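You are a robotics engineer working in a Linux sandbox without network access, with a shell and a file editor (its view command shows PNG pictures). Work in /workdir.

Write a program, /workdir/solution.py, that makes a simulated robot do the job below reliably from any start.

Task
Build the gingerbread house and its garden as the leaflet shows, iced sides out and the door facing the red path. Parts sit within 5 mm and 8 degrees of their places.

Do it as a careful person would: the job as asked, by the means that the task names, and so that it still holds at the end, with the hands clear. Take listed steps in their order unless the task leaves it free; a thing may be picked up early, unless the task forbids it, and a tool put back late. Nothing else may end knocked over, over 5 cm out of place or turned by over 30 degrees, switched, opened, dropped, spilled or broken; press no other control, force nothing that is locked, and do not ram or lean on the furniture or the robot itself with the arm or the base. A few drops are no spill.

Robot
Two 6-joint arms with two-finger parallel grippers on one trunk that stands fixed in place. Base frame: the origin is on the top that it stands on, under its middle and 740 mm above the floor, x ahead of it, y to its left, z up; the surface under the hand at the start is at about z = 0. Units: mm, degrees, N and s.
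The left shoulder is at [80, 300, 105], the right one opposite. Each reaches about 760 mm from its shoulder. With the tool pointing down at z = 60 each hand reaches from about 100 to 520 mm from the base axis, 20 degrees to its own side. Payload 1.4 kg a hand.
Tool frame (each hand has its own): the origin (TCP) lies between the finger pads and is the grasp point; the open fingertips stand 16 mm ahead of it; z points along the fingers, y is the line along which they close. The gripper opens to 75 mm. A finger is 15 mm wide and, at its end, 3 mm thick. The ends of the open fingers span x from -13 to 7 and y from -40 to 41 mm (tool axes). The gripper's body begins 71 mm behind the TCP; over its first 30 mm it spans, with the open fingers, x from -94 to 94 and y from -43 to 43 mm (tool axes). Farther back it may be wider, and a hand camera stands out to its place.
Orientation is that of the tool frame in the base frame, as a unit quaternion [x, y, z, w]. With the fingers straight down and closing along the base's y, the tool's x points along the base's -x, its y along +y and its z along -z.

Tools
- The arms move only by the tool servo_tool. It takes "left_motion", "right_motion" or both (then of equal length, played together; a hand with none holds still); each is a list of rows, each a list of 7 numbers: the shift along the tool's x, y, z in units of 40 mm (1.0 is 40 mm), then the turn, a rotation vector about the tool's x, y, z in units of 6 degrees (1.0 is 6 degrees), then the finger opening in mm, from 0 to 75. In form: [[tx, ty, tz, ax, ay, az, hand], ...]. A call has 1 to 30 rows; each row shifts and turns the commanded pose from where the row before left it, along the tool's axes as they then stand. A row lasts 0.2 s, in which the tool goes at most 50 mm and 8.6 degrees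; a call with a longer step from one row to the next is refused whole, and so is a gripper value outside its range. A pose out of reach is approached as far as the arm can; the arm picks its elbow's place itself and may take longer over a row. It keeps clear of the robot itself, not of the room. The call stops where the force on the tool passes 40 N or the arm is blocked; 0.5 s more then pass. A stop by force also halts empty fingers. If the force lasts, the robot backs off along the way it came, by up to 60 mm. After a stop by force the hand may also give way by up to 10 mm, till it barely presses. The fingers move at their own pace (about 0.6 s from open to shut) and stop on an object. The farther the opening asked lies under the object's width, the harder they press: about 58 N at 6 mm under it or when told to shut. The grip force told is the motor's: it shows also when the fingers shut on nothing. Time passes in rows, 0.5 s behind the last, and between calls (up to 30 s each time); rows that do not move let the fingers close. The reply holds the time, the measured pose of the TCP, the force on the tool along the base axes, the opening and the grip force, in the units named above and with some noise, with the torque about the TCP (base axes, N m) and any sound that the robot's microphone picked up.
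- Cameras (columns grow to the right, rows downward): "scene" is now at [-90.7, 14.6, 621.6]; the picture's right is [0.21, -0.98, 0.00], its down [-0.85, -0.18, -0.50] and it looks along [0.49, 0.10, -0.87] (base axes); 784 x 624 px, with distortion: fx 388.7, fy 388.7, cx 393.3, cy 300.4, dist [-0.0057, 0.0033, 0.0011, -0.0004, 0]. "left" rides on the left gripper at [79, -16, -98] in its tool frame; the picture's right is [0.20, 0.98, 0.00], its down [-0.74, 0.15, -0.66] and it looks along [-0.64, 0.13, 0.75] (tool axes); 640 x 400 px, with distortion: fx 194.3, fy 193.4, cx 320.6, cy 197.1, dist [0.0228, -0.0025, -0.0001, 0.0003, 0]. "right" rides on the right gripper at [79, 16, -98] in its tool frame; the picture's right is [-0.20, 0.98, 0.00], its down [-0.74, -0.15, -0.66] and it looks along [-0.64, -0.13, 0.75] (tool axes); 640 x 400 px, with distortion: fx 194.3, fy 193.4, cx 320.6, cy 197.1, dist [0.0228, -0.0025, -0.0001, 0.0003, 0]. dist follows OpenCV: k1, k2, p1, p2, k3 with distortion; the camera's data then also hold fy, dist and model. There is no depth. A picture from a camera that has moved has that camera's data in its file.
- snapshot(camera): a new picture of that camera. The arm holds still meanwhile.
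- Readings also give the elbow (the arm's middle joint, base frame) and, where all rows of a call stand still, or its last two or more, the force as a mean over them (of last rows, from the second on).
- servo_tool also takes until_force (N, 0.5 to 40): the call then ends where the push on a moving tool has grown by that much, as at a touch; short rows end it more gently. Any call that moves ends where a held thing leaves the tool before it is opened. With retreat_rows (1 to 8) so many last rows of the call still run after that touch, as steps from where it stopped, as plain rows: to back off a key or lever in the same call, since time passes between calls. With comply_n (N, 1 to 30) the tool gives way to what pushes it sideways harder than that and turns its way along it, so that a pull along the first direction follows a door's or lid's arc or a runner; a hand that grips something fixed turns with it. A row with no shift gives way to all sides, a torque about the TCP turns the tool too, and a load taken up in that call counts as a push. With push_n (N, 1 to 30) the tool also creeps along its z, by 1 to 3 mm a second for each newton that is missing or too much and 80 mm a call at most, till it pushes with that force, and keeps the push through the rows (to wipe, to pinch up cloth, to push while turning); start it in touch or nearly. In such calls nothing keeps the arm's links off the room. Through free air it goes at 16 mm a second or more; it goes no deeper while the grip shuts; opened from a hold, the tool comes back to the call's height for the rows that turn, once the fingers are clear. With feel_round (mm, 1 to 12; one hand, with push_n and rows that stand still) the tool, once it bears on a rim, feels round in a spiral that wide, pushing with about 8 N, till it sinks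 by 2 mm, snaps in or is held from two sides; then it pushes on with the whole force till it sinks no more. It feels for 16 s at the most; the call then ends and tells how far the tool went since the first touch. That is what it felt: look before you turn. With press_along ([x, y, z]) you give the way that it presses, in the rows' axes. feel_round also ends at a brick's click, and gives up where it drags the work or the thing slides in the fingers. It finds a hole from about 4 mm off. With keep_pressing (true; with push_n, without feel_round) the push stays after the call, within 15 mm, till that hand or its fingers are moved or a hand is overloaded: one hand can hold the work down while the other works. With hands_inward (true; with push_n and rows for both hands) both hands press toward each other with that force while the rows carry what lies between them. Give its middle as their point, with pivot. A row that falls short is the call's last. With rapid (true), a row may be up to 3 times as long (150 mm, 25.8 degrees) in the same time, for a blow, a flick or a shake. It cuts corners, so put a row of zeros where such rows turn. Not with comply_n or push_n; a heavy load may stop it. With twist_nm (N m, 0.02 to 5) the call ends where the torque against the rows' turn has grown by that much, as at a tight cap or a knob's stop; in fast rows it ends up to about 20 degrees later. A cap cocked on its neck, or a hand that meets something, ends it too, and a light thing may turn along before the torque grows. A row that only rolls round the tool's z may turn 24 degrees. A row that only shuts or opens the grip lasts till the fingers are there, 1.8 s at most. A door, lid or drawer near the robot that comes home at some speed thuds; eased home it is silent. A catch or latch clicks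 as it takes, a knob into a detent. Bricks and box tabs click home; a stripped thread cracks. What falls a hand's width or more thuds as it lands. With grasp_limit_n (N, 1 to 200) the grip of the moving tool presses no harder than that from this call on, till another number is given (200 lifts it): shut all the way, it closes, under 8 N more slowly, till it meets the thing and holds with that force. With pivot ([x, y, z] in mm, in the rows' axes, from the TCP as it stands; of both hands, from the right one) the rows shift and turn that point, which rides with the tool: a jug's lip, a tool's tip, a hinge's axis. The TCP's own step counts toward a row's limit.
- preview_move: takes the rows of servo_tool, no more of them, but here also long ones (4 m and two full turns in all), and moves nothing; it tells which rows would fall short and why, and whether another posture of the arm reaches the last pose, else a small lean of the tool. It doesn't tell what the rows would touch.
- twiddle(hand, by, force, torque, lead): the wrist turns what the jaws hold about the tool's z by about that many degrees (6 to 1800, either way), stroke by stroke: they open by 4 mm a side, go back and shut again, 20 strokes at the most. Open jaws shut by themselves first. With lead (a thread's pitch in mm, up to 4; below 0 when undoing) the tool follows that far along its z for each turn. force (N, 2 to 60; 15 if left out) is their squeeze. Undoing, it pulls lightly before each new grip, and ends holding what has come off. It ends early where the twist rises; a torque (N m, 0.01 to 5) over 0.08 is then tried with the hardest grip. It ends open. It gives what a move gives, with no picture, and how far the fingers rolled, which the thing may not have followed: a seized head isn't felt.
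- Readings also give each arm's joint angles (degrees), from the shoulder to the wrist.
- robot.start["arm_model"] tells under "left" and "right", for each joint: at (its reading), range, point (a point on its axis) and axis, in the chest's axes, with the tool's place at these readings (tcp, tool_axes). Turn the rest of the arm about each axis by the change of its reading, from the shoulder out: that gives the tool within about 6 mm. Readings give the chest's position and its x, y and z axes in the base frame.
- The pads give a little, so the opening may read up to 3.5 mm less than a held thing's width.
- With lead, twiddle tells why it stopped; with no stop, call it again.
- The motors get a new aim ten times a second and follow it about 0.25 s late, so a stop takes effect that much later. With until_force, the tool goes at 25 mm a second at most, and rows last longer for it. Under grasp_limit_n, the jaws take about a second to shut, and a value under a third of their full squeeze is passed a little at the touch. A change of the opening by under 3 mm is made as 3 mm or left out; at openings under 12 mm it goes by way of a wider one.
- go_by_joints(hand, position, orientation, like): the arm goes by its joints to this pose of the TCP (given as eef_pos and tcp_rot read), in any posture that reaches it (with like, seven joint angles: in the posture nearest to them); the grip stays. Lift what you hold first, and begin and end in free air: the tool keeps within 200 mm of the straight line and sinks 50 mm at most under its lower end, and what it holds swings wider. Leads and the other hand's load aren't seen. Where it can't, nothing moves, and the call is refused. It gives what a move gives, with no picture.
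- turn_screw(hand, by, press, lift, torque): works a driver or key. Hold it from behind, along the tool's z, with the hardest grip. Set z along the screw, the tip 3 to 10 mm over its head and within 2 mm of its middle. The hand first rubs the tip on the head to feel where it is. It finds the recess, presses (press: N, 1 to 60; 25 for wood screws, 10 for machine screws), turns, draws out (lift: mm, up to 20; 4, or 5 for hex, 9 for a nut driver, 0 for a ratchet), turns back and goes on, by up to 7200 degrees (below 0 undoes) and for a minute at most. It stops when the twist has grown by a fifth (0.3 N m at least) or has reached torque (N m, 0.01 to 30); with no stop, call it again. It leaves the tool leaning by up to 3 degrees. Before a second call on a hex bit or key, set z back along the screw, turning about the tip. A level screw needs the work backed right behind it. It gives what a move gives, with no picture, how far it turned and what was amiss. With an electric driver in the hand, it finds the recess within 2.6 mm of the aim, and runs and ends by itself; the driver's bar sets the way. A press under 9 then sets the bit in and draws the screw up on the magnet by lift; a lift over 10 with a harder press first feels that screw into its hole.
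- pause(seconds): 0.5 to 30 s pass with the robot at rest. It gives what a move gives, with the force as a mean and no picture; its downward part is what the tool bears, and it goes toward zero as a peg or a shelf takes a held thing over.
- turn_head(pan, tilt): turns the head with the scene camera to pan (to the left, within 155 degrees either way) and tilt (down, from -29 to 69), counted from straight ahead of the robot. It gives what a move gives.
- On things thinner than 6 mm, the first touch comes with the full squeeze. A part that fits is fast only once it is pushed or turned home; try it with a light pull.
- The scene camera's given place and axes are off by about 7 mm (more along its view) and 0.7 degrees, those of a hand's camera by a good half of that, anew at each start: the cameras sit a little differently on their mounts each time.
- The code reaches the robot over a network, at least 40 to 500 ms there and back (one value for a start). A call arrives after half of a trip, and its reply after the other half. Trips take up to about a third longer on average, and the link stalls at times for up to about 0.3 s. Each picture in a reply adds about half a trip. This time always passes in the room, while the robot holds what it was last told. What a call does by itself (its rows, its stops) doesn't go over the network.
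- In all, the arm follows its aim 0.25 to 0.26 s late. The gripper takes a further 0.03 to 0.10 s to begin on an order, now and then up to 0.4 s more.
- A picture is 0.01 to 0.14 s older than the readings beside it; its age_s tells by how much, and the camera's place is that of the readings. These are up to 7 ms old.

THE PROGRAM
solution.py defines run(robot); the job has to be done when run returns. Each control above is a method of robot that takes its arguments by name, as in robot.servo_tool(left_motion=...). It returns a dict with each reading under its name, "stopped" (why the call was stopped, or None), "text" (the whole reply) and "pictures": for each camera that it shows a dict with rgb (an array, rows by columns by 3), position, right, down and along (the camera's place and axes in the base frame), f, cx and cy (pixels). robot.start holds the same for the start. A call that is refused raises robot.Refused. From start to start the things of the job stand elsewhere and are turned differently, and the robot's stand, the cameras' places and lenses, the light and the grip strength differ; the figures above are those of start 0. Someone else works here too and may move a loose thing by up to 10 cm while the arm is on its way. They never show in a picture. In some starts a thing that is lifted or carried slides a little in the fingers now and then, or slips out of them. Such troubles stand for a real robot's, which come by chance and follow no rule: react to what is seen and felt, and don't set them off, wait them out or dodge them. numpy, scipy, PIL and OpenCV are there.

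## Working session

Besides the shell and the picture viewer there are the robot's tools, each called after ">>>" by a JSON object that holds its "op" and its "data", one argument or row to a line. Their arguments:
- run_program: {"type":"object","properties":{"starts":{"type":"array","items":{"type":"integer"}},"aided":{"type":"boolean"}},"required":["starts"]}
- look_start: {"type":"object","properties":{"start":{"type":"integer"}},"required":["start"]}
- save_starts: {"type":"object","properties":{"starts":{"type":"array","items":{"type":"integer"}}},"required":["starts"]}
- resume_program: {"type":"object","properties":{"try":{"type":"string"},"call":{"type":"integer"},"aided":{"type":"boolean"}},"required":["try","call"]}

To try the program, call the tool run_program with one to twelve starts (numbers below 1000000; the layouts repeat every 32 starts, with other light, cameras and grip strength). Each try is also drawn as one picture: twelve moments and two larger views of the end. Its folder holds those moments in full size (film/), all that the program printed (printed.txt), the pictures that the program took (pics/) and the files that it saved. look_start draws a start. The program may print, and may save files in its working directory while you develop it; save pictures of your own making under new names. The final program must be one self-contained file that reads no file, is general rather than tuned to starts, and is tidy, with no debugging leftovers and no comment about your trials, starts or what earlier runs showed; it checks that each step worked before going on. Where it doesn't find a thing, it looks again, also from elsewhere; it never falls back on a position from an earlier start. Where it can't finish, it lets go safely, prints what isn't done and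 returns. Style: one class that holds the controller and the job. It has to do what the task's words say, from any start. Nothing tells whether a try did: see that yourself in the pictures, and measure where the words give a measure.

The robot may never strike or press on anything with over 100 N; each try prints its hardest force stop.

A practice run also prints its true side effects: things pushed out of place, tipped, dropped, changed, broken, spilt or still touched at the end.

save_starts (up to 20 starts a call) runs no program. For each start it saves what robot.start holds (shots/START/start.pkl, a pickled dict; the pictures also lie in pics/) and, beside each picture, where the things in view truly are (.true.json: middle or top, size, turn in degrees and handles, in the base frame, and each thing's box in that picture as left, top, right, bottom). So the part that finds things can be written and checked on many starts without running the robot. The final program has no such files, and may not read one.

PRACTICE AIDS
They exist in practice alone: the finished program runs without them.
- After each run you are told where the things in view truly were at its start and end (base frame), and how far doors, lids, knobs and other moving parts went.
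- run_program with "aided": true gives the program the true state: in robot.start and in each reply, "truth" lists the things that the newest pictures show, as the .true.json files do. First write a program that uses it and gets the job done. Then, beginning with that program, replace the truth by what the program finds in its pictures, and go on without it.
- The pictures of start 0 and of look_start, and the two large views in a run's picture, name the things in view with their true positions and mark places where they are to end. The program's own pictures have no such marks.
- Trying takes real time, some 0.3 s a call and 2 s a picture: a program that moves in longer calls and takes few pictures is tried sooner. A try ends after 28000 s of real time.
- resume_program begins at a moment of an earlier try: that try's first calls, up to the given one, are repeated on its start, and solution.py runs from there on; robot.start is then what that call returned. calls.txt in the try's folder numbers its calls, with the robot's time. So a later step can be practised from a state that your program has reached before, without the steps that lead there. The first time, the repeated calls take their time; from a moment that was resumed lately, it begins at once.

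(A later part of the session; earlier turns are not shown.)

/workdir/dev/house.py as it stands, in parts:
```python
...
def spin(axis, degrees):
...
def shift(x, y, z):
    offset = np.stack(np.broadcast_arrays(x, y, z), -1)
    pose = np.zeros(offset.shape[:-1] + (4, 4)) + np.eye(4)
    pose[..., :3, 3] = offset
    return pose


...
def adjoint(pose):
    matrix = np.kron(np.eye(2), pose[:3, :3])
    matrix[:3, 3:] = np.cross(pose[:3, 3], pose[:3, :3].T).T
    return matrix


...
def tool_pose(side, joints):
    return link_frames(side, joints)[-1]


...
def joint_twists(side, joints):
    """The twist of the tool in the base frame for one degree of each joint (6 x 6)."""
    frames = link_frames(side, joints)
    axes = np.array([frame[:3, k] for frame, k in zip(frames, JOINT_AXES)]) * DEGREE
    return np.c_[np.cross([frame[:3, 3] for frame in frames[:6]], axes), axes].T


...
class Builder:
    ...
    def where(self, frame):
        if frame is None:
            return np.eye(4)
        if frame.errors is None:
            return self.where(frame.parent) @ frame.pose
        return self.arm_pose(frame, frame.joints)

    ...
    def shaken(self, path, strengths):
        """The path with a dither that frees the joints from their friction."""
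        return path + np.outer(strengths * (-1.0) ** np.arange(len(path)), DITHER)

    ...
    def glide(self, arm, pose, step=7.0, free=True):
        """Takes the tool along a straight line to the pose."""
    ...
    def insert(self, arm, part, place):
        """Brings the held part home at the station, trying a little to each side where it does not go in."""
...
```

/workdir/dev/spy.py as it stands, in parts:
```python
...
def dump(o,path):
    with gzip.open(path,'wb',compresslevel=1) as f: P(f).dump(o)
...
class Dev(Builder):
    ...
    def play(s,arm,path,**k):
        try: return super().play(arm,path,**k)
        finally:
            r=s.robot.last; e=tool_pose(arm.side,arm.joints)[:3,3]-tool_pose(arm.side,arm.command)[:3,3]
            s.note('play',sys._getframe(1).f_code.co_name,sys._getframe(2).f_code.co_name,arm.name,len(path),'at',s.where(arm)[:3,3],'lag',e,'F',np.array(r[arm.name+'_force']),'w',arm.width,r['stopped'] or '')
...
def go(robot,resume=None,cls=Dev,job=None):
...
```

```bash
cd /workdir; cat src/9_*.py; cat dev/spy.py
```

```text
    # ------------------------------------------------------------ handling a part

    def stray(self, part):
        """Notes that a part is not where it belongs, and has to be looked for."""
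        self.attach(part, None)
        if part.station:
            part.station.part = None
        part.ghost = part.station is not None
        part.found, part.station, part.slack, part.looks = False, None, ASTRAY, 0

    def lose(self, arm):
        part, arm.held, arm.opening, arm.trust = arm.held, None, 30.0, 0.0
        self.stray(part)
        raise Trouble(f"the {part.name} slipped out of the {arm.name} hand")

    def grip(self, arm, opening):
        arm.opening = opening
        self.play(arm, np.array([arm.command]), grasp_limit_n=GRIP_FORCE)

    def approach(self, arm, part, grasp, place):
        """Brings the open hand onto the part, correcting by pictures."""
        self.make_room(arm)
        arm.opening = min(grasp.width + part.spare, 75)
        for attempt in range(2):
            before, tool = self.middle(part), self.where(part) @ grasp.pose
            lifted = self.at_station(place, place.depth + HOVER) @ grasp.pose
            beyond = [self.aim(arm, pose) for pose in (tool, lifted)]
            self.travel(arm, self.aim(arm, self.withdrawn(arm, part, place, tool)), settle=True, beyond=beyond)
            if self.look(arm.camera, part) is not False or attempt:
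                break
            self.confirm(arm, part) if part.parent else self.inspect(part)
            if length(self.middle(part) - before) > 4:
                raise Trouble(f"the {part.name} has moved")
        for attempt in range(2):
            if not attempt or mismatch(self.where(arm), self.where(part) @ grasp.pose)[0] > 0.9:
                if part.parent is None:
                    self.rest_on_ground(part)
                self.glide(arm, self.where(part) @ grasp.pose, free=False)
            if not attempt:
                self.look(arm.camera, part)

    def pick(self, arm, part, grasp):
        """Takes the part and lifts it clear."""
        place = self.departure(part)
        place.pose = np.eye(4)
        self.approach(arm, part, grasp, place)
        start = self.arm_pose(arm, arm.command)
        back = self.withdrawn(arm, part, place, start)
        free, high = (self.at_station(place, place.depth + h) @ inverse(self.where(part)) @ start for h in (3, HOVER))
        self.grip(arm, 0.0)
        if not -4.5 < arm.width - grasp.width < 2.5:
            self.grip(arm, min(grasp.width + part.spare, 75))
            self.glide(arm, back)
            part.looks = 0
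            raise Trouble(f"the fingers missed the {part.name}")
        self.take(arm, part, grasp)
        if place.aside.any():
            self.glide(arm, free, step=4, free=False)
        self.glide(arm, high, step=4)

    def take(self, arm, part, grasp):
        """Notes that the part is in the jaws, which have centred it."""
        if part.parent:
            self.loosen(part.parent, ON_TABLE)
        if part.station:
            part.station.part, part.station = None, None
        arm.held, arm.span, arm.trust = part, grasp.width, 0.0
        self.attach(part, arm.jaws)
        self.loosen(part, turned(spread((0.25, 1.5, 0.25), (2, 0.4, 2)), shift(0, 0, -8) @ part.pose))
        part.slack = turned(9 * IN_JAWS, shift(0, 0, -8) @ part.pose)
        across = part.pose[1, :3]
        slopes = np.c_[np.tile(across, (len(grasp.pinch), 1)), np.cross(grasp.pinch, across)]
        self.constrain(part, arm.jaws, slopes, apply(part.pose, grasp.pinch)[:, 1], 0.08)

    def tool_for(self, arm, pose):
        """The tool's pose that gives the held part this one."""
        return pose @ inverse(arm.jaws.pose @ arm.held.pose)

    def heights_over(self, part, place):
        """How far each of the part's feet is from the station, along the way out of it."""
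        way, feet = self.where(place.parent)[:3, :3] @ place.way, part.kind.feet
        return (apply(self.where(part), feet) - apply(self.at_station(place), feet).mean(0)) @ way

    def choose_station(self, arm, part, options):
        """Takes from the options the best station for the part as it truly sits in the jaws, and renames its axes
        to suit. None if there is no such station."""
        hold = [Record(pose=inverse(arm.jaws.pose @ part.pose), width=arm.width, cost=0)]
        costs = np.array([self.grasp_costs(arm, part, place, hold)[:, 0] + to_go for place, to_go in options])
        if not np.isfinite(costs).any():
            return None
        choice, turn = np.unravel_index(np.argmin(costs), costs.shape)
        part.slack = turned(part.slack, inverse(part.kind.turns[turn]))
        self.attach(part, arm.jaws, inverse(part.kind.turns[turn]))
        return options.pop(choice)[0]

    def carriers(self, place):
        return [place.parent] + [seat.part for seat, _ in place.anchors]

    def watch(self, arm, *others):
        """Updates the held part, which may have slid far in the fingers, and these other things."""
        view, part = self.take_view(arm.camera), arm.held
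        seen = [self.observe(view, thing) for thing in others if thing]
        if self.observe(view, part) is False:
            result = self.fit(view, part, 9 * part.slack)
            if result and result.quality > SEEN_WELL + 0.08:
                self.accept(view, part, result)
        return seen

    def second_opinion(self, arm, place):
        """Looks at the held part with the other hand, from the side that tells most."""
        other = self.other(arm)
        if self.face(other, arm.held, elevation=10):
            self.look(other.camera, *self.carriers(place), arm.held)
            self.play(other, other.way_back)

    def line_up(self, arm, part, place, height):
        """Brings the held part to that height over the station, correcting by pictures."""
        sights = []
        for attempt in range(4):
            sights += self.watch(arm, *self.carriers(place))[:1]
            if sights == [False, False]:
                raise Trouble("the board is not where it was")
            if attempt and length(self.miss(part, place)) < 0.3 + 0.2 * attempt:
                break
            self.glide(arm, self.tool_for(arm, self.at_station(place, height)))

    def miss(self, part, place):
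        """How far the part is to the side of its way into the station."""
        way, foot = self.where(place.parent)[:3, :3] @ place.way, part.kind.feet.mean(0)
        return np.cross((apply(self.where(part), foot) - apply(self.at_station(place), foot))[0], way)

    def insert(self, arm, part, place):
        """Brings the held part home at the station, trying a little to each side where it does not go in."""
        def press(height, nudge, step):
            self.glide(arm, self.tool_for(arm, self.at_station(place, height) @ shift(*nudge, 0)), step, free=False)
            return self.heights_over(part, place).max()

        self.make_room(arm)
        hover, home = (self.aim(arm, self.tool_for(arm, self.at_station(place, h))) for h in (place.depth + HOVER, 0))
        self.travel(arm, hover, settle=True, beyond=[home])
        for attempt, nudge in enumerate(NUDGES if place.depth else NUDGES[:2]):
            if attempt in (1, 5) and place.depth or part.name == "roof" and place.depth and not attempt:
                self.watch(arm, *self.carriers(place))
                self.loosen(part, part.slack / 4)
                self.second_opinion(arm, place)
            self.line_up(arm, part, place, place.depth + 5)
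            if place.aside.any() or any(nudge):
                press(place.depth + 2, nudge, 3)
            entered = not place.depth or press(place.depth - 8, nudge, 1.8) < place.depth - 2.2
            if entered:
                press(-1, (0, 0), 2 + place.depth / 20)
                self.watch(arm, place.parent)
                if self.heights_over(part, place).max() < (4 if place.depth else 6):
                    return
            if place.parent:
                self.loosen(place.parent, ON_TABLE / 4)
            self.glide(arm, self.tool_for(arm, self.at_station(place, place.depth + 5)), 4)
        self.glide(arm, self.tool_for(arm, self.at_station(place, place.depth + HOVER)))
        raise Trouble(f"the {part.name} does not go in")

    def release(self, arm, part, place):
        """Lets go of the part, draws back and checks that it stays."""
        back = self.withdrawn(arm, part, place, self.arm_pose(arm, arm.command))
        if place.parent:
            self.reset(part, place.parent, inverse(self.where(place.parent)) @ self.at_station(place), self.play_in_seat(part))
        else:
            self.attach(part, None)
            self.loosen(part, ASTRAY / 2)
        arm.held, arm.trust, part.station, place.part, part.looks, part.slack = None, 0.0, place, part, 0, ASTRAY
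        self.grip(arm, min(arm.width + part.spare, 75))
        self.glide(arm, back)
        if place.parent:
            self.confirm(arm, part)

    def play_in_seat(self, part):
        round_ = len(part.kind.turns) > 2
        return turned(spread(0.8, 3.5) if round_ else IN_SLOT, shift(*-part.kind.feet.mean(0)))

    def sits_well(self, part):
        """Whether the part is estimated to be at its station."""
        pose, target = self.where(part), self.at_station(part.station)
        offset = cdist(apply(pose, part.kind.feet), apply(target, part.kind.feet)).min(1).max()
        return offset < 4.5 and (part.kind.turns[:, 2, 2] * (pose[:3, 2] @ target[:3, 2])).max() > np.cos(12 * DEGREE)

    def confirm(self, arm, part):
        """Checks by pictures, if need be from other sides, that the part stands at its station."""
        sights = []
        for attempt in range(4):
            if attempt and not self.face(arm, part):
                break
            sights.append(self.look(arm.camera, part.parent, part))
            if sights[-1] and self.sits_well(part):
                return
        if len(sights) - sights.count(None) > 1:
            self.stray(part)
            part.found = sights.count(True) > 1
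            raise Trouble(f"the {part.name} does not sit in its place")

    def put_down(self, arm, part, options):
        """Sets the held part down at the best station that works; failing all, anywhere as it is held."""
        for _ in range(7):
            place = self.choose_station(arm, part, options) if options else None
            if place is None:
                held = self.where(part) * [1, 1, 1, 0] + shift(0, 0, 0) * [0, 0, 0, 1]
                rests = [shift(0, 0, -apply(held, part.shape.hull)[:, 2].min()) @ held]
                options = [(place, toll) for rests, toll in ((part.kind.rests, 0), (rests, 50))
                           for place in self.resting_places(part, 30, rests)]
                continue
            try:
                self.insert(arm, part, place)
            except Trouble as trouble:
                if not arm.held:
                    raise
                self.note_setback(part, trouble)
                self.review()
            else:
                return self.release(arm, part, place)
        raise Trouble(f"cannot put the {part.name} down")

    def move_part(self, part, seat, direct=True):
        """One pick and place that brings the part to its seat, or nearer to it."""
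        if part.parent is None:
            self.inspect(part)
        origin = part.station or station(None, self.where(part))
        plan = self.plan(part, seat, direct)
        arm = plan.arm
        try:
            self.pick(arm, part, plan.grasp)
        except Trouble as trouble:
            if not arm.held:
                raise
            self.note_setback(part, trouble)
        self.watch(arm)
        self.put_down(arm, part, plan.options + [(origin, 200)])

    def let_go(self, arm):
        """Lowers the held part till it touches something, and leaves it there."""
        for _ in range(12):
            lowest = apply(self.where(arm.held), arm.held.shape.hull)
            drop = self.clearance(np.c_[lowest, np.zeros(len(lowest))][None], self.obstacles())[0]
            if min(drop, self.arm_clearance(arm, arm.command[None])[0]) < 2:
                break
            with contextlib.suppress(Trouble):
                self.glide(arm, shift(0, 0, -min(drop, 20)) @ self.arm_pose(arm, arm.command))
        part, arm.held = arm.held, None
        if part:
            self.stray(part)
        self.grip(arm, min(arm.width + 14, 75))

    # ------------------------------------------------------------ the job

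    def note_setback(self, part, trouble):
        print("Trying again:", trouble)
        part.setbacks += 1
        part.berth += 7 * isinstance(trouble, Hemmed)

    def is_placed(self, part):
        return any(seat.part is part for seat in self.seats)

    def over_board(self, part):
        local = apply(inverse(self.where(self.board)) @ self.where(part), part.shape.hull)
        return part.found and (np.abs(local[:, :2]) < self.board.shape.high[:2] - 5).all(1).any()

    def next_move(self, seat):
        """The move that is due for this seat: clearing the board comes first."""
        spare = [part for part in self.parts if part.name == seat.form and not self.is_placed(part)]
        part = max(spare, key=lambda part: (-part.setbacks // 3, part.parent is self.board or self.over_board(part),
                                            self.middle(part)[1]))
        for other in self.loose_parts():
            if other is not part and other.setbacks < 4 and (self.over_board(other) or not other.found):
                goal = [goal for goal in self.seats if goal.form == other.name][-1]
                return other, station(self.board, goal.pose, goal.depth, goal.way), False
        return part, seat, True

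    def fill(self, seat):
        """Works on a seat till its part is in it."""
        for _ in range(14):
            if seat.part or not all(self.carriers(seat)):
                break
            self.review()
            part, goal, direct = self.next_move(seat)
            try:
                if part.found:
                    self.move_part(part, goal, direct)
                else:
                    self.search([part])
            except Trouble as trouble:
                self.note_setback(part, trouble)
                self.empty_hands()
                if part.setbacks > 8:
                    break

    def empty_hands(self):
        for arm in self.arms.values():
            if arm.held:
                self.let_go(arm)

    def check_house(self):
        """Looks the work over from all round; a part that is not in its seat any more goes back on the list."""
        doubtful = [seat.part for seat in self.seats if seat.part]
        while doubtful:
            part = doubtful.pop()
            arm = self.nearer_arm(self.middle(part))
            try:
                if self.face(arm, part, 160):
                    view = self.take_view(arm.camera)
                    self.observe(view, self.board)
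                    doubtful = [other for other in doubtful if not (self.observe(view, other) and self.sits_well(other))]
                    self.confirm(arm, part)
            except Trouble as trouble:
                self.note_setback(part, trouble)

    def build(self):
        self.survey()
        for _ in range(3):
            for seat in self.seats:
                self.fill(seat)
            self.check_house()
            if all(seat.part for seat in self.seats):
                break
            for part in self.parts:
                part.setbacks, part.berth = min(part.setbacks, 2), 0.0

    def run(self):
        """Does the job; whatever comes of it, ends with the hands empty and out of the way."""
        steps = [self.build, self.empty_hands] + [functools.partial(self.park, arm) for arm in self.arms.values()]
        for step in steps:
            try:
                step()
            except (Trouble, self.robot.Refused) as trouble:
                print("Giving up:", trouble)
        missing = [seat.name for seat in self.seats if not seat.part]
        print("Not in place: " + ", ".join(missing) if missing else "The house and its garden are built.")


def run(robot):
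    Builder(robot).run()
"""Dev wrapper: logs calls, pictures and filter states."""
import os, sys, time, pickle, io, json, traceback, gzip
sys.path.insert(0,'/workdir/dev')
import house
from house import *
np.set_printoptions(precision=1,suppress=True,linewidth=200)
SHARED={}
for n,s in SHAPES.items(): SHARED['S'+n]=s
for n,k in KINDS.items(): SHARED['K'+n]=k
IDS={id(v):k for k,v in SHARED.items()}
class P(pickle.Pickler):
    def persistent_id(s,o): return IDS.get(id(o))
class U(pickle.Unpickler):
    def persistent_load(s,k): return SHARED[k]
def dump(o,path):
    with gzip.open(path,'wb',compresslevel=1) as f: P(f).dump(o)
def load(path):
    with gzip.open(path,'rb') as f: return U(f).load()
def state(b): return {k:v for k,v in vars(b).items() if k not in('robot','dir','log')}
def restore(path,cls=Builder):
    b=cls.__new__(cls); vars(b).update(load(path))
    for a in b.arms.values():
        if not hasattr(a,'span'): a.span=a.held and {'roof':22,'lollipop':25,'gumdrop':18}.get(a.held.name.split()[-1],6)
    for p in b.parts:
        vars(p).setdefault('berth',0.); vars(p).setdefault('ghost',False); vars(p).setdefault('spare',16.)
    return b
class Abort(Exception): pass
class Spy:
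    limit=2400
    def __init__(s,robot,d): s.r=robot; s.n=0; s.d=d; s.start=robot.start; s.Refused=robot.Refused; s.t=robot.start.get('t',0); s.truth=None; s.f=open(d+'/calls.pkl','wb'); s.last=None
    def __getattr__(s,name):
        f=getattr(s.r,name)
        def call(**k):
            r=f(**k); s.n+=1; s.t=r.get('t',s.t); s.truth=r.get('truth') or s.truth
            if name not in('snapshot','preview_move'): s.last=r
            if s.n>s.limit: raise Abort()
            pickle.dump((s.n,name,k,{a:v for a,v in r.items() if a not in('pictures',)}),s.f); s.f.flush()
            if name=='snapshot': dump(r['pictures'][k['camera']],'%s/p%04d.gz'%(s.d,s.n))
            if 'sound' in r.get('text','') or 'thud' in r.get('text','') or 'crack' in r.get('text',''): print(s.n,'TEXT',[l for l in r['text'].split('\n') if 'sound' in l or 'thud' in l or 'crack' in l])
            return r
        return call
def tw(T):
    t=to_twist(T); return np.r_[t[:3],t[3:]/DEGREE]
class Dev(Builder):
    def say(s,*a):
        line=' '.join(map(str,('%d t%.0f'%(s.robot.n,s.robot.t),)+a)); s.log.write(line+'\n'); s.log.flush()
    def note(s,*a):
        s.log.write(' '.join(map(str,('   %d'%s.robot.n,)+a))+'\n'); s.log.flush()
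    def take_view(s,camera):
        dump(state(s),'%s/s%04d.gz'%(s.dir,s.robot.n+1)); return super().take_view(camera)
    def observe(s,view,thing):
        a=s.where(thing); c=s.where(view.camera); s._q=[]; r=super().observe(view,thing)
        d=tw(inverse(inverse(c)@a)@inverse(s.where(view.camera))@s.where(thing))
        s.note('see',view.camera.name,thing.name,r,s._q,'d',d,'sd',np.sqrt(np.diag(s.doubt(thing,view.camera)))/np.r_[1,1,1,[DEGREE]*3]); return r
    def fit(s,view,thing,slack=0.0):
        r=super().fit(view,thing,slack)
        if r and hasattr(s,'_q') and len(s._q)<3: s._q.append('n%d q%.2f e%.0f b%s'%(len(r.edges),r.quality,r.evidence,','.join('%.0f'%x for x in r.faults)))
        return r
    def play(s,arm,path,**k):
        try: return super().play(arm,path,**k)
        finally:
            r=s.robot.last; e=tool_pose(arm.side,arm.joints)[:3,3]-tool_pose(arm.side,arm.command)[:3,3]
            s.note('play',sys._getframe(1).f_code.co_name,sys._getframe(2).f_code.co_name,arm.name,len(path),'at',s.where(arm)[:3,3],'lag',e,'F',np.array(r[arm.name+'_force']),'w',arm.width,r['stopped'] or '')
    def plan(s,part,seat,*a,**k):
        t=time.time(); r=super().plan(part,seat,*a,**k); s.say('plan',part.name,r.arm.name,'cost %.1f spare %d'%(r.cost,r.spare),'%.1fs'%(time.time()-t)); return r
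    def move_part(s,part,*a,**k):
        dump(state(s),'%s/m%04d.gz'%(s.dir,s.robot.n)); s.say('MOVE',part.name,s.middle(part))
        return super().move_part(part,*a,**k)
    most=14
    def note_setback(s,part,e):
        s.say('TROUBLE',e); s.most-=1; part.setbacks+=1; part.berth+=7*isinstance(e,Hemmed)
        if s.most<0: raise Abort()
    def permitted(s,arm,path):
        r=super().permitted(arm,path)
        if not r: s.say('HEMMED',arm.name,'%.0f'%s.self_gap(arm,path).min())
        return r
    def has_gone(s,v,p):
        r=super().has_gone(v,p)
        if r: s.say('gone',p.name,s.middle(p))
        return r
    def scan(s,v,t,*a,**k):
        r=super().scan(v,t,*a,**k)
        if r: s.note('found',t.name,v.camera.name,s.middle(t))
        return r
    def heights_over(s,part,place):
        h=super().heights_over(part,place)
        s.note('height',h,'of %.0f'%place.depth,tw(inverse(s.at_station(place))@s.where(part))); return h
    def check_house(s):
        s.say('CHECK'); dump(state(s),'%s/m%04d.gz'%(s.dir,s.robot.n)); super().check_house()
    def release(s,arm,part,place):
        s.note('release',part.name,getattr(place,'name','table'),'err',tw(inverse(s.at_station(place))@s.where(part))); super().release(arm,part,place)
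        s.say('PUT',part.name,'>',getattr(place,'name','table'),tw(inverse(s.at_station(place))@s.where(part)))
def go(robot,resume=None,cls=Dev,job=None):
    d='/workdir/logs/%s_%d'%(time.strftime('%d%H%M%S'),os.getpid()); os.makedirs(d); print('LOG',d); t0=time.time()
    spy=Spy(robot,d)
    if resume: b=restore(resume,cls); b.robot=spy; spy.n=int(resume[-7:-3])
    else: b=cls(spy)
    b.dir=d; b.log=open(d+'/log.txt','w')
    try: (job or (lambda b: b.run()))(b)
    except Exception: print(traceback.format_exc()[-300:]); b.log.write(traceback.format_exc())
    print('EMPTY',[x.name for x in b.seats if not x.part],'real %.0f'%(time.time()-t0))
    dump(state(b),d+'/end.gz'); b.say('END real %.0f cpu %.0f'%(time.time()-t0,time.process_time()))
```

```bash
cd /workdir/dev; cat ed.py; cat roofpress.py; cat lolchk.py; cat shp.py; cat lg.sh ev.sh; ls ../logs | tail -12; ls ../runs | tail -12; df -h /workdir | tail -1
```

```text
import os; os.chdir('/workdir')
def sub(p,a,b,cnt=1):
    s=open(p).read(); assert a in s,(p,a); open(p,'w').write(s.replace(a,b) if cnt==0 else s.replace(a,b,cnt))
def between(p,a,b,new):
    s=open(p).read(); i=s.index(a); j=s.index(b,i) if b else len(s); open(p,'w').write(s[:i]+new+s[j:])
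G,SH,V,PA,F,FI,M,PL,J=['src/%s.py'%n for n in '1_geometry 2_shapes 3_vision 4_parts 5_filter 6_find 7_motion 8_plan 9_job'.split()]
from sh import *
import re
def tr(C,n,name): return [t for t in C[n][3].get('truth') or [] if t['name']==name]
def check(k,lo=0,hi=9999):
    d=logdir(k); C=calls(d); L=open(d+'/log.txt').read().split('\n'); out=[]
    for l in L:
        if ' height ' not in l: continue
        n=int(l.split()[0])
        if not lo<=n<=hi or C[n][1]=='snapshot' or 'of 0' in l: continue
        m=max(i for i in range(n) if os.path.exists('%s/s%04d.gz'%(d,i)))
        b=restore('%s/s%04d.gz'%(d,m)); A=[a for a in b.arms.values() if a.held and 'roof' in a.held.name]
        if not A: continue
        a=A[0]; p=a.held; b.read(C[n][3]); B=tr(C,n,'snow board'); T=tr(C,n,'roof panel')
        if not T or not B: out.append('%d ?'%n); continue
        Bp=shift(*B[0]['centre'])@shift(0,0,9)@spin('z',to_twist(b.where(b.board))[5]/DEGREE)
        R=min(T,key=lambda t:length(t['centre']-b.middle(p))); true=apply(inverse(Bp),np.array(R['centre']))[0]+[2,0,0]
        E=inverse(b.where(b.board))@b.where(p); est=apply(E,np.array([0,0,6.5]))[0]; s=np.sign(est[1]); ax=spin('x',-45*s)[:3,:3]
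        f=lambda x:(x-[WALL_X,0,RIDGE])@ax-[0,s*47,12.5]
        G=[(g,t) for g in ('back gable','front gable') for t in tr(C,n,g)]
        out.append('%d %s%s h%s true %s t%d y%.0f est %s jaw %.1f '%(n,a.name[0],'LR'[int(s<0)],re.search(r'\[.*?\]',l).group(),f(true),R['tilt'],(R['yaw']-B[0]['yaw']+90)%180-90,f(est),(inverse(b.where(b.board))@b.where(a))[0,1])+' '.join('%s t%d %.1f/%.1f'%(g[0],t['tilt'],apply(inverse(Bp),np.array(t['centre']))[0,0]+2-GABLE_X[g[0]=='f']+2*(-1)**(g[0]=='b'),
            apply(inverse(b.where(b.board))@b.where([q for q in b.parts if q.name==g][0]),np.array([0,0,51.]))[0,0]-GABLE_X[g[0]=='f']) for g,t in G))
    print('\n'.join(re.sub(r'\[ ','[',re.sub(' +',' ',o)) for o in out))
if __name__=='__main__':
    for k in sys.argv[1:]: print(k); check(*[k.split(':')[0]]+[int(x) for x in k.split(':')[1:]])
from sh import *
def tr(C,n,name): return [t for t in C[n][3].get('truth') or [] if t['name']==name]
def check(k):
    d=logdir(k); C=calls(d); L=open(d+'/log.txt').read().split('\n'); out=[]
    for l in L:
        if ' height ' not in l: continue
        n=int(l.split()[0]); m=max(i for i in range(n) if os.path.exists('%s/s%04d.gz'%(d,i)))
        b=restore('%s/s%04d.gz'%(d,m)); A=[a for a in b.arms.values() if a.held and 'lolli' in a.held.name]
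        if not A or 'of 11' not in l or C[n][1]=='snapshot': continue
        a=A[0]; p=a.held; b.read(C[n][3]); T=tr(C,n,p.name); B=tr(C,n,'snow board')
        if not T or not B: out.append('%d ? %s'%(n,l.split()[2])); continue
        Bp=shift(*B[0]['centre'])@shift(0,0,9)@spin('z',to_twist(b.where(b.board))[5]/DEGREE); hole=np.r_[LOLLIPOP_HOLES[p.name.split()[0]],0]
        true=apply(inverse(Bp),np.array(T[0]['centre']))[0]-hole+[2,0,0]; E=inverse(b.where(b.board))@b.where(p)
        est=apply(E,np.array([0,0,-21.5]))[0]-hole; tip=apply(E,np.array([0,0,-55.5]))[0]-hole
        out.append('%d %s%s true %s t%d y%d est %s tip %s tool %s'%(n,a.name[0],p.name[0],true,T[0]['tilt'],T[0]['yaw'],est,tip,b.where(a)[:3,2].round(1)))
    print('\n'.join(re.sub(' +',' ',o) for o in out))
import re
if __name__=='__main__':
    for k in sys.argv[1:]: print(k); check(k)
# shp.py log:call ... : crops about the held part (or name=...), raw above, overlay below
from sh import *
opt={a.split('=')[0]:eval(a.split('=')[1]) for a in sys.argv[1:] if '=' in a}; top=[];bot=[]
for a in [a for a in sys.argv[1:] if '=' not in a]:
    if ':' in a: d=logdir(a.split(':')[0])
    n=int(a.split(':')[-1])
    while not os.path.exists('%s/s%04d.gz'%(d,n)): n-=1
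    b,v,pic=viewat(d,n); p=[q for q in b.things if q.name==opt['name']][opt.get('k',0)] if 'name' in opt else [a.held for a in b.arms.values() if a.held][0]
    if opt.get('fit',1):
        for t in (b.board,p): b.observe(v,t)
    c=project(v,apply(inverse(b.where(v.camera)),b.middle(p)))[0]; r=opt.get('r',50); x0=int(np.clip(c[0]-r,0,640-2*r)); y0=int(np.clip(c[1]-r,0,400-2*r)); s=opt.get('w',320)/2/r
    for L,pts in((top,0),(bot,1)):
        im=np.ascontiguousarray(overlay(b,v,pic,b.known(),s,(x0,y0,x0+2*r,y0+2*r),pts)); cv2.putText(im,'%d %s'%(n,v.camera.name[0]),(4,16),0,.55,(255,255,0),2); L.append(im)
grid(top+bot*opt.get('bot',1),opt.get('cols',len(top)))
#!/bin/bash
# lg.sh logdir from to : compact log
d=$(ls -d /workdir/logs/*$1* | tail -1)
awk -v a=$2 -v b=$3 '$1+0>=a && $1+0<=b' $d/log.txt | grep -v " jaws True" | sed -E 's/ +/ /g; s/ sd \[.*//; s/ play//; s/\[ /[/g; s/ \]/]/g' | tr -d "'" | cut -c1-140
#!/bin/bash
# ev.sh logid [from to]: events
d=$(ls -d /workdir/logs/*$1* | tail -1)
grep -E "^[0-9]" $d/log.txt | awk -v a=${2:-0} -v b=${3:-99999} '$1+0>=a && $1+0<=b' | grep -vE " MOVE | plan " | sed -E 's/ t[0-9]+//; s/ +/ /g; s/\[ /[/g; s/ \]/]/g; s/TROUBLE (the )?/!/; s/PUT .* > /+/' | ( [ -z "$V" ] && sed -E 's/^([0-9]+ \+.*) \[.*/\1/' || cat ) | awk '{n=$1; $1=""; if($0==p){c++} else {if(c)printf "x%d",c+1; printf "; %s%s",n,$0; c=0}; p=$0} END{if(c)printf "x%d",c+1; print ""}'
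30143048_3954
30143427_4196
30171506_4872
30171507_4886
30171507_4892
30171507_4896
30222706_7697
30222706_7712
30222706_7717
30222706_7721
30222720_7732
30222721_7741
016_start4
017_start0
017_start2
017_start4
017_start7
018_start2
019_start33
019_start35
019_start37
019_start38
019_start41
019_start45
/dev/vda        252G  9.1G   73G  12% /
```

```bash
cd /workdir/dev; sed -i 's/\[0\]+\[2,0,0\]/[0]+[.9,0,0]/; s/-hole+\[2,0,0\]/-hole+[.9,0,0]/; s/\[0,0\]+2-GABLE_X\[g\[0\]==.f.\]+2\*(-1)\*\*(g\[0\]==.b.)/[0,0]+.9-GABLE_X[g[0]=="f"]+(2 if g[0]=="f" else -.5)/' roofpress.py lolchk.py; grep -n "GABLE_X" roofpress.py | cut -c1-400; python roofpress.py 7712 7717 7732 2>&1 | cut -c1-150 | head -70
```

```text
20:        out.append('%d %s%s h%s true %s t%d y%.0f est %s jaw %.1f '%(n,a.name[0],'LR'[int(s<0)],re.search(r'\[.*?\]',l).group(),f(true),R['tilt'],(R['yaw']-B[0]['yaw']+90)%180-90,f(est),(inverse(b.where(b.board))@b.where(a))[0,1])+' '.join('%s t%d %.1f/%.1f'%(g[0],t['tilt'],apply(inverse(Bp),np.array(t['centre']))[0,0]+.9-GABLE_X[g[0]=="f"]+(2 if g[0]=="f" else -.5),
21:            apply(inverse(b.where(b.board))@b.where([q for q in b.parts if q.name==g][0]),np.array([0,0,51.]))[0,0]-GABLE_X[g[0]=='f']) for g,t in G))
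7712
686 lL h[9.5 10.6] true [7.8 6.7 11.5] t46 y0 est [5.2 1.5 14.6] jaw 0.7 b t0 -0.7/4.8 f t0 0.8/1.6
698 lL h[7.4 8.2] true [4.1 -1.6 7.5] t48 y-1 est [5.4 -1.8 8.1] jaw 0.7 b t2 0.3/4.0 f t0 0.8/1.7
699 lL h[5.4 6.8] true [4.1 -0.9 6.8] t49 y-1 est [6.1 -2.1 6.4] jaw 0.7 b t2 1.3/4.0 f t0 0.8/1.7
709 lL h[7.5 8. ] true [1.8 -0.4 8.7] t48 y-1 est [3. -1.7 7.8] jaw 0.7 b t1 -0.8/4.0 f t0 0.8/1.7
710 lL h[5.3 7. ] true [5.1 -0.8 6.9] t50 y-1 est [5.6 -2. 6.2] jaw 0.7 b t2 1.3/4.0 f t0 0.8/1.7
721 lL h[12.7 12.6] true [1. 3.8 12.8] t45 y0 est [2.4 2.4 12.5] jaw 0.7 b t0 -0.8/3.9 f t0 0.8/1.7
722 lL h[6.7 7.8] true [3.8 0.5 8.1] t51 y-1 est [5.3 -0.1 7. ] jaw 0.7 b t2 0.3/3.9 f t0 0.8/1.7
723 lL h[5.6 7.6] true [5.1 -1.5 7.6] t51 y-1 est [5.8 -2.3 6.4] jaw 0.7 b t2 1.3/3.9 f t0 0.8/1.7
786 lL h[4.6 4.6] true [0.8 -2. 1.4] t44 y0 est [1.2 -3.2 3.5] jaw 0.7 b t0 -0.7/0.6 f t3 0.9/1.7
787 lL h[2.4 2.7] true [0.8 -0.6 -0.1] t45 y-1 est [2. -2.6 1.4] jaw 0.7 b t0 -0.7/0.6 f t3 1.8/1.7
832 rR h[3. 2.7] true [2.1 -0.4 2.4] t45 y-1 est [1.8 -0.5 3.2] jaw 0.9 b t0 -0.7/-0.4 f t2 0.8/1.5
833 rR h[-0.2 0.2] true [2.7 1.1 -0.5] t45 y-1 est [2.4 0.6 0.3] jaw 0.9 b t0 -0.8/-0.4 f t3 1.6/1.5
7717
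838 lL h[2.9 3.3] true [-1.5 -0.8 2.6] t45 y-1 est [-0. 0.7 3.4] jaw -0.9 b t2 -2.4/-0.2 f t0 0.4/0.6
839 lL h[-0.2 0.1] true [0.3 -0.3 0.3] t45 y-1 est [1.1 -0.5 0.3] jaw -0.9 b t1 -1.4/-0.2 f t1 1.3/0.6
881 rR h[7.6 7.4] true [0.7 1.7 7.4] t44 y-2 est [-0.7 1.7 7.4] jaw -1.0 b t1 -1.5/-0.3 f t0 -0.2/1.2
882 rR h[5.6 5.5] true [1. 3.1 6. ] t42 y-3 est [0.2 2.6 5.5] jaw -1.0 b t1 -1.5/-0.3 f t1 -0.0/1.2
897 rR h[9.6 10.5] true [1.1 6.1 10.1] t44 y0 est [1.4 5.6 9.5] jaw -1.0 b t0 -1.2/-0.4 f t0 -0.2/1.0
907 rR h[9.8 10.2] true [2. 5.2 9.5] t43 y-1 est [1.4 3.8 9.8] jaw -1.0 b t0 -1.2/-0.6 f t0 -0.2/1.1
916 rR h[14.3 14.2] true [-2.4 4.9 12.6] t45 y0 est [-1.8 3.6 13.5] jaw -1.0 b t0 -1.2/-0.7 f t0 -0.3/1.1
917 rR h[4.7 5.4] true [0.3 2.6 3.6] t44 y0 est [0.3 1.9 4.3] jaw -1.0 b t0 -1.2/-0.7 f t2 1.8/1.1
918 rR h[1.3 1.4] true [0.6 1.9 0.1] t45 y0 est [-0.1 1.9 0.6] jaw -1.0 b t1 -1.2/-0.7 f t2 0.7/1.1
7732
519 lL h[6.2 7. ] true [-0.3 -0.9 6.8] t45 y-1 est [-0.1 -2. 6.2] jaw -1.0 b t0 -0.5/0.4 f t2 1.9/0.4
520 lL h[3.4 4.8] true [-0.3 -2.3 5.4] t44 y-1 est [-0.1 -3.3 3.8] jaw -1.0 b t1 -0.5/0.4 f t2 1.9/0.4
533 lL h[6.6 8.9] true [1.7 -2.3 8.2] t44 y-1 est [2.4 -4.1 7.6] jaw -1.0 b t0 -0.5/-0.4 f t1 -0.2/0.1
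543 lL h[6. 7.] true [2.5 -0.1 8.9] t45 y0 est [2.6 -1.4 7. ] jaw -1.0 b t0 -0.5/-0.3 f t1 -0.2/2.0
544 lL h[3.9 5.1] true [3.5 -0.1 6.1] t45 y1 est [3.3 -2. 5. ] jaw -1.0 b t0 -0.5/-0.3 f t1 -1.2/2.0
554 lL h[12.6 12.7] true [2.7 3.4 15.3] t46 y-1 est [2.2 2.9 13.7] jaw -1.0 b t0 -0.5/-0.3 f t0 -0.1/3.0
555 lL h[5.4 6.5] true [3.5 1.3 8.9] t47 y-1 est [3.2 0.8 7. ] jaw -1.0 b t0 0.5/-0.3 f t1 -0.2/3.0
556 lL h[3.1 4.4] true [2.5 -0.1 7.5] t47 y-1 est [3.1 -0.5 4.7] jaw -1.0 b t0 0.5/-0.3 f t1 -1.2/3.0
562 lL h[12.4 12.1] true [1.6 0.7 15.4] t46 y-1 est [0.9 -0.6 13.1] jaw -1.0 b t0 0.5/-0.3 f t0 -0.1/3.3
563 lL h[5. 5.7] true [2.5 -0.8 9.7] t45 y0 est [1.4 -1.8 6.2] jaw -1.0 b t0 0.5/-0.3 f t1 -0.2/3.3
564 lL h[3.6 4.5] true [2.4 -0.8 8.3] t45 y1 est [2. -1.9 4.9] jaw -1.0 b t0 0.5/-0.3 f t1 -0.2/3.3
577 lL h[12.8 12.3] true [-1.4 2.1 12.6] t45 y-1 est [-1.4 0.9 13.5] jaw -1.0 b t0 0.5/-0.4 f t0 -0.1/2.4
578 lL h[6.7 7.3] true [0.5 0.7 8.3] t46 y-1 est [-0.8 -1. 8. ] jaw -1.0 b t1 -1.5/-0.4 f t1 -1.2/2.4
579 lL h[4.3 5.3] true [2.4 -0.8 5.4] t46 y-1 est [2.1 -2.4 5.7] jaw -1.0 b t0 -0.5/-0.4 f t1 -0.2/2.4
587 lL h[12.6 12.6] true [3.6 2. 15.3] t46 y-1 est [2.7 1.6 13.5] jaw -1.0 b t0 -0.5/-0.5 f t0 -0.1/3.3
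588 lL h[5.7 6.2] true [4.5 0.6 9.6] t46 y0 est [3.8 0. 7. ] jaw -1.0 b t0 0.5/-0.5 f t0 -0.2/3.3
589 lL h[3.1 4. ] true [3.5 -0.1 7.5] t46 y-1 est [2.9 -1.8 4.6] jaw -1.0 b t0 -0.5/-0.5 f t1 -1.2/3.3
595 lL h[12.8 12.9] true [1.6 4.9 15.4] t46 y-1 est [1.4 4.9 13.9] jaw -1.0 b t0 -0.5/-0.5 f t0 -0.1/3.8
596 lL h[5.9 6.8] true [3.5 4.2 10.4] t47 y-1 est [2.2 4. 7.5] jaw -1.0 b t0 0.5/-0.5 f t0 -0.2/3.8
597 lL h[2.8 3.5] true [3.4 -0.1 7.6] t48 y-2 est [2.4 -1. 4.3] jaw -1.0 b t0 0.5/-0.5 f t1 -0.2/3.8
608 lL h[13.7 13.7] true [3.5 -2.2 16.8] t46 y0 est [2. -2.2 15.4] jaw -1.0 b t0 0.5/-0.6 f t0 -0.1/4.3
609 lL h[6.4 6.8] true [4.4 -3.6 11.1] t45 y0 est [3. -4. 8.2] jaw -1.0 b t0 0.5/-0.6 f t0 -0.1/4.3
610 lL h[3.2 3.8] true [3.3 -1.5 7.6] t44 y1 est [2.2 -2.9 5.1] jaw -1.0 b t0 0.5/-0.6 f t1 -1.2/4.3
680 lL h[5.3 5.7] true [2.5 -0.1 7.5] t43 y1 est [2.3 -1.2 6.7] jaw -1.0 b t0 0.5/-0.7 f t0 -0.2/2.2
681 lL h[2.8 4. ] true [3.5 -0.8 5.4] t43 y2 est [2.3 -1.9 4.6] jaw -1.0 b t0 0.5/-0.7 f t1 -0.2/2.2
696 lL h[6.2 7. ] true [3.4 1.3 7.6] t44 y-1 est [2.9 -0.3 8.5] jaw -1.0 b t0 0.5/-0.7 f t1 -0.2/4.2
697 lL h[3.4 4.5] true [4.4 -0.1 6.1] t44 y0 est [2.9 -1.9 5.8] jaw -1.0 b t0 0.5/-0.7 f t1 -0.2/4.2
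707 lL h[5.5 5.8] true [4.5 0.6 8.2] t44 y1 est [3.1 -0.5 7.2] jaw -1.0 b t0 0.5/-0.7 f t0 -0.2/4.9
708 lL h[3.7 4.8] true [4.4 -0.8 6.8] t44 y1 est [3.6 -2.2 5.8] jaw -1.0 b t0 0.5/-0.7 f t1 -0.2/4.9
718 lL h[13. 12.7] true [1.6 4.2 16.1] t45 y0 est [0.5 4.4 14.9] jaw -1.0 b t0 0.5/-0.8 f t0 -0.1/4.9
719 lL h[5.9 7. ] true [5.5 3.4 11.1] t45 y-1 est [3.4 2.4 8.5] jaw -1.0 b t0 0.5/-0.8 f t0 -0.2/4.9
720 lL h[3.3 4.5] true [6.4 -0.1 7.5] t44 y0 est [4.3 -1.4 5.8] jaw -1.0 b t1 0.5/-0.8 f t1 -0.2/4.9
730 lL h[11.9 11.8] true [2.7 -0.1 14.6] t45 y-1 est [1. -0.8 13.5] jaw -1.0 b t0 0.5/-0.8 f t0 -0.1/4.7
731 lL h[5.9 6.8] true [3.6 -1.6 8.9] t44 y0 est [2.1 -2.8 8. ] jaw -1.0 b t0 0.5/-0.8 f t0 -0.2/4.7
732 lL h[3.6 5. ] true [4.5 -2.3 6.8] t44 y1 est [3.5 -3. 6. ] jaw -1.0 b t0 0.5/-0.8 f t1 -0.2/4.7
748 lL h[13. 13.3] true [-1.4 -0.1 11.8] t45 y-1 est [-2.6 -0.7 13.2] jaw -1.0 b t0 0.5/-0.8 f t0 -0.1/-1.1
749 lL h[8.8 10.4] true [0.5 -3.6 9.7] t44 y0 est [-0.4 -4.5 9.6] jaw -1.0 b t0 -0.5/-0.8 f t1 -0.2/-1.1
758 lL h[12.8 13.1] true [2.7 -1.6 13.1] t45 y0 est [2.1 -1.2 12.5] jaw -1.0 b t0 -0.5/-1.0 f t0 -0.1/-0.9
759 lL h[7.3 8.1] true [3.5 -3. 7.5] t44 y2 est [2.2 -3.7 7.2] jaw -1.0 b t0 -0.5/-1.0 f t0 -0.2/-0.9
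760 lL h[5. 6.2] true [3.5 -4.4 6.1] t42 y2 est [1.8 -5. 5.1] jaw -1.0 b t0 -0.5/-1.0 f t1 -0.2/-0.9
771 lL h[12.6 12.7] true [0.8 4.1 11.8] t45 y0 est [-0.5 4. 11.5] jaw -1.0 b t0 -0.5/-1.2 f t0 -0.1/-0.9
772 lL h[7.8 8.6] true [1.6 -0.8 8.2] t44 y0 est [0.5 -0.7 7. ] jaw -1.0 b t0 -0.5/-1.2 f t0 -0.2/-0.9
773 lL h[5.2 5.9] true [4.5 -2.3 5.3] t43 y0 est [3.3 -3.1 4.4] jaw -1.0 b t0 0.5/-1.2 f t1 0.8/-0.9
784 lL h[12.9 13.2] true [0.6 -4.4 13.2] t46 y-1 est [-1.1 -5.9 11.6] jaw -1.0 b t0 0.5/-1.6 f t0 -0.1/-0.9
785 lL h[7.7 8.7] true [3.6 -4.4 8.9] t42 y2 est [1.5 -6.5 6.9] jaw -1.0 b t0 0.5/-1.6 f t0 -0.2/-0.9
786 lL h[5.8 7. ] true [5.6 -3. 7.4] t42 y3 est [3.6 -4.8 5.1] jaw -1.0 b t0 0.5/-1.6 f t1 0.8/-0.9
```

```bash
cd /workdir
cat > dev/probe_d.py <<'E'
from spy import *
def job(b):
    rng=np.random.default_rng(1)
    V={'V0':np.linspace(1,0,8),'V1':np.linspace(1,0,16),'V2':np.r_[np.linspace(1,.35,15),0],'V3':np.linspace(1.3,0,26),'V4':np.r_[np.linspace(.75,.15,15),0]}
    hand='left' if int(abs(b.robot.start['left_eef_pos'][0]*10))%2 else 'right'
    out=[]
    for arm in b.arms.values():
        b.glide(arm, shift(-15,0,55)@b.where(arm)@spin('y',-15))
    for arm in b.arms.values():
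        base=arm.command.copy()
        for k in range(8):
            for name,s in V.items():
                q=base+rng.normal(size=6)*.15
                b.play(arm,b.shaken(np.tile(q,(len(s)+1,1)),np.r_[.85,s]))
                out.append((arm.name,name,q,arm.joints.copy()))
            if k%2:
                q0=arm.joints.copy(); c=arm.command.copy()
                b.play(arm,c+np.outer(np.linspace(.25,1,4),[0,1.7,0,0,0,0]))
                print(arm.name,'shoulder',(arm.joints-q0).round(2).tolist())
    pickle.dump(out,open(b.dir+'/out.pkl','wb'))
    for hand,arm in b.arms.items():
        O=[o for o in out if o[0]==hand]; R=np.array([o[3]-o[2] for o in O]); t=np.arange(len(R))
        R=R-np.polyval(np.polyfit(t,R,1),t[:,None]); J=(adjoint(shift(*-tool_pose(arm.side,O[0][2])[:3,3]))@joint_twists(arm.side,O[0][2]))[:3]
        for name in V:
            r=R[[o[1]==name for o in O]]; print(hand,name,'sd',r.std(0).round(2).tolist(),'mm',(r@J.T).std(0).round(2).tolist(),'mean',(r@J.T).mean(0).round(2).tolist())
E
cat > solution.py <<'E'
import sys; sys.path.insert(0,'/workdir/dev')
from probe_d import *
def run(robot): go(robot,job=job)
E
```

```text
(no output)
```

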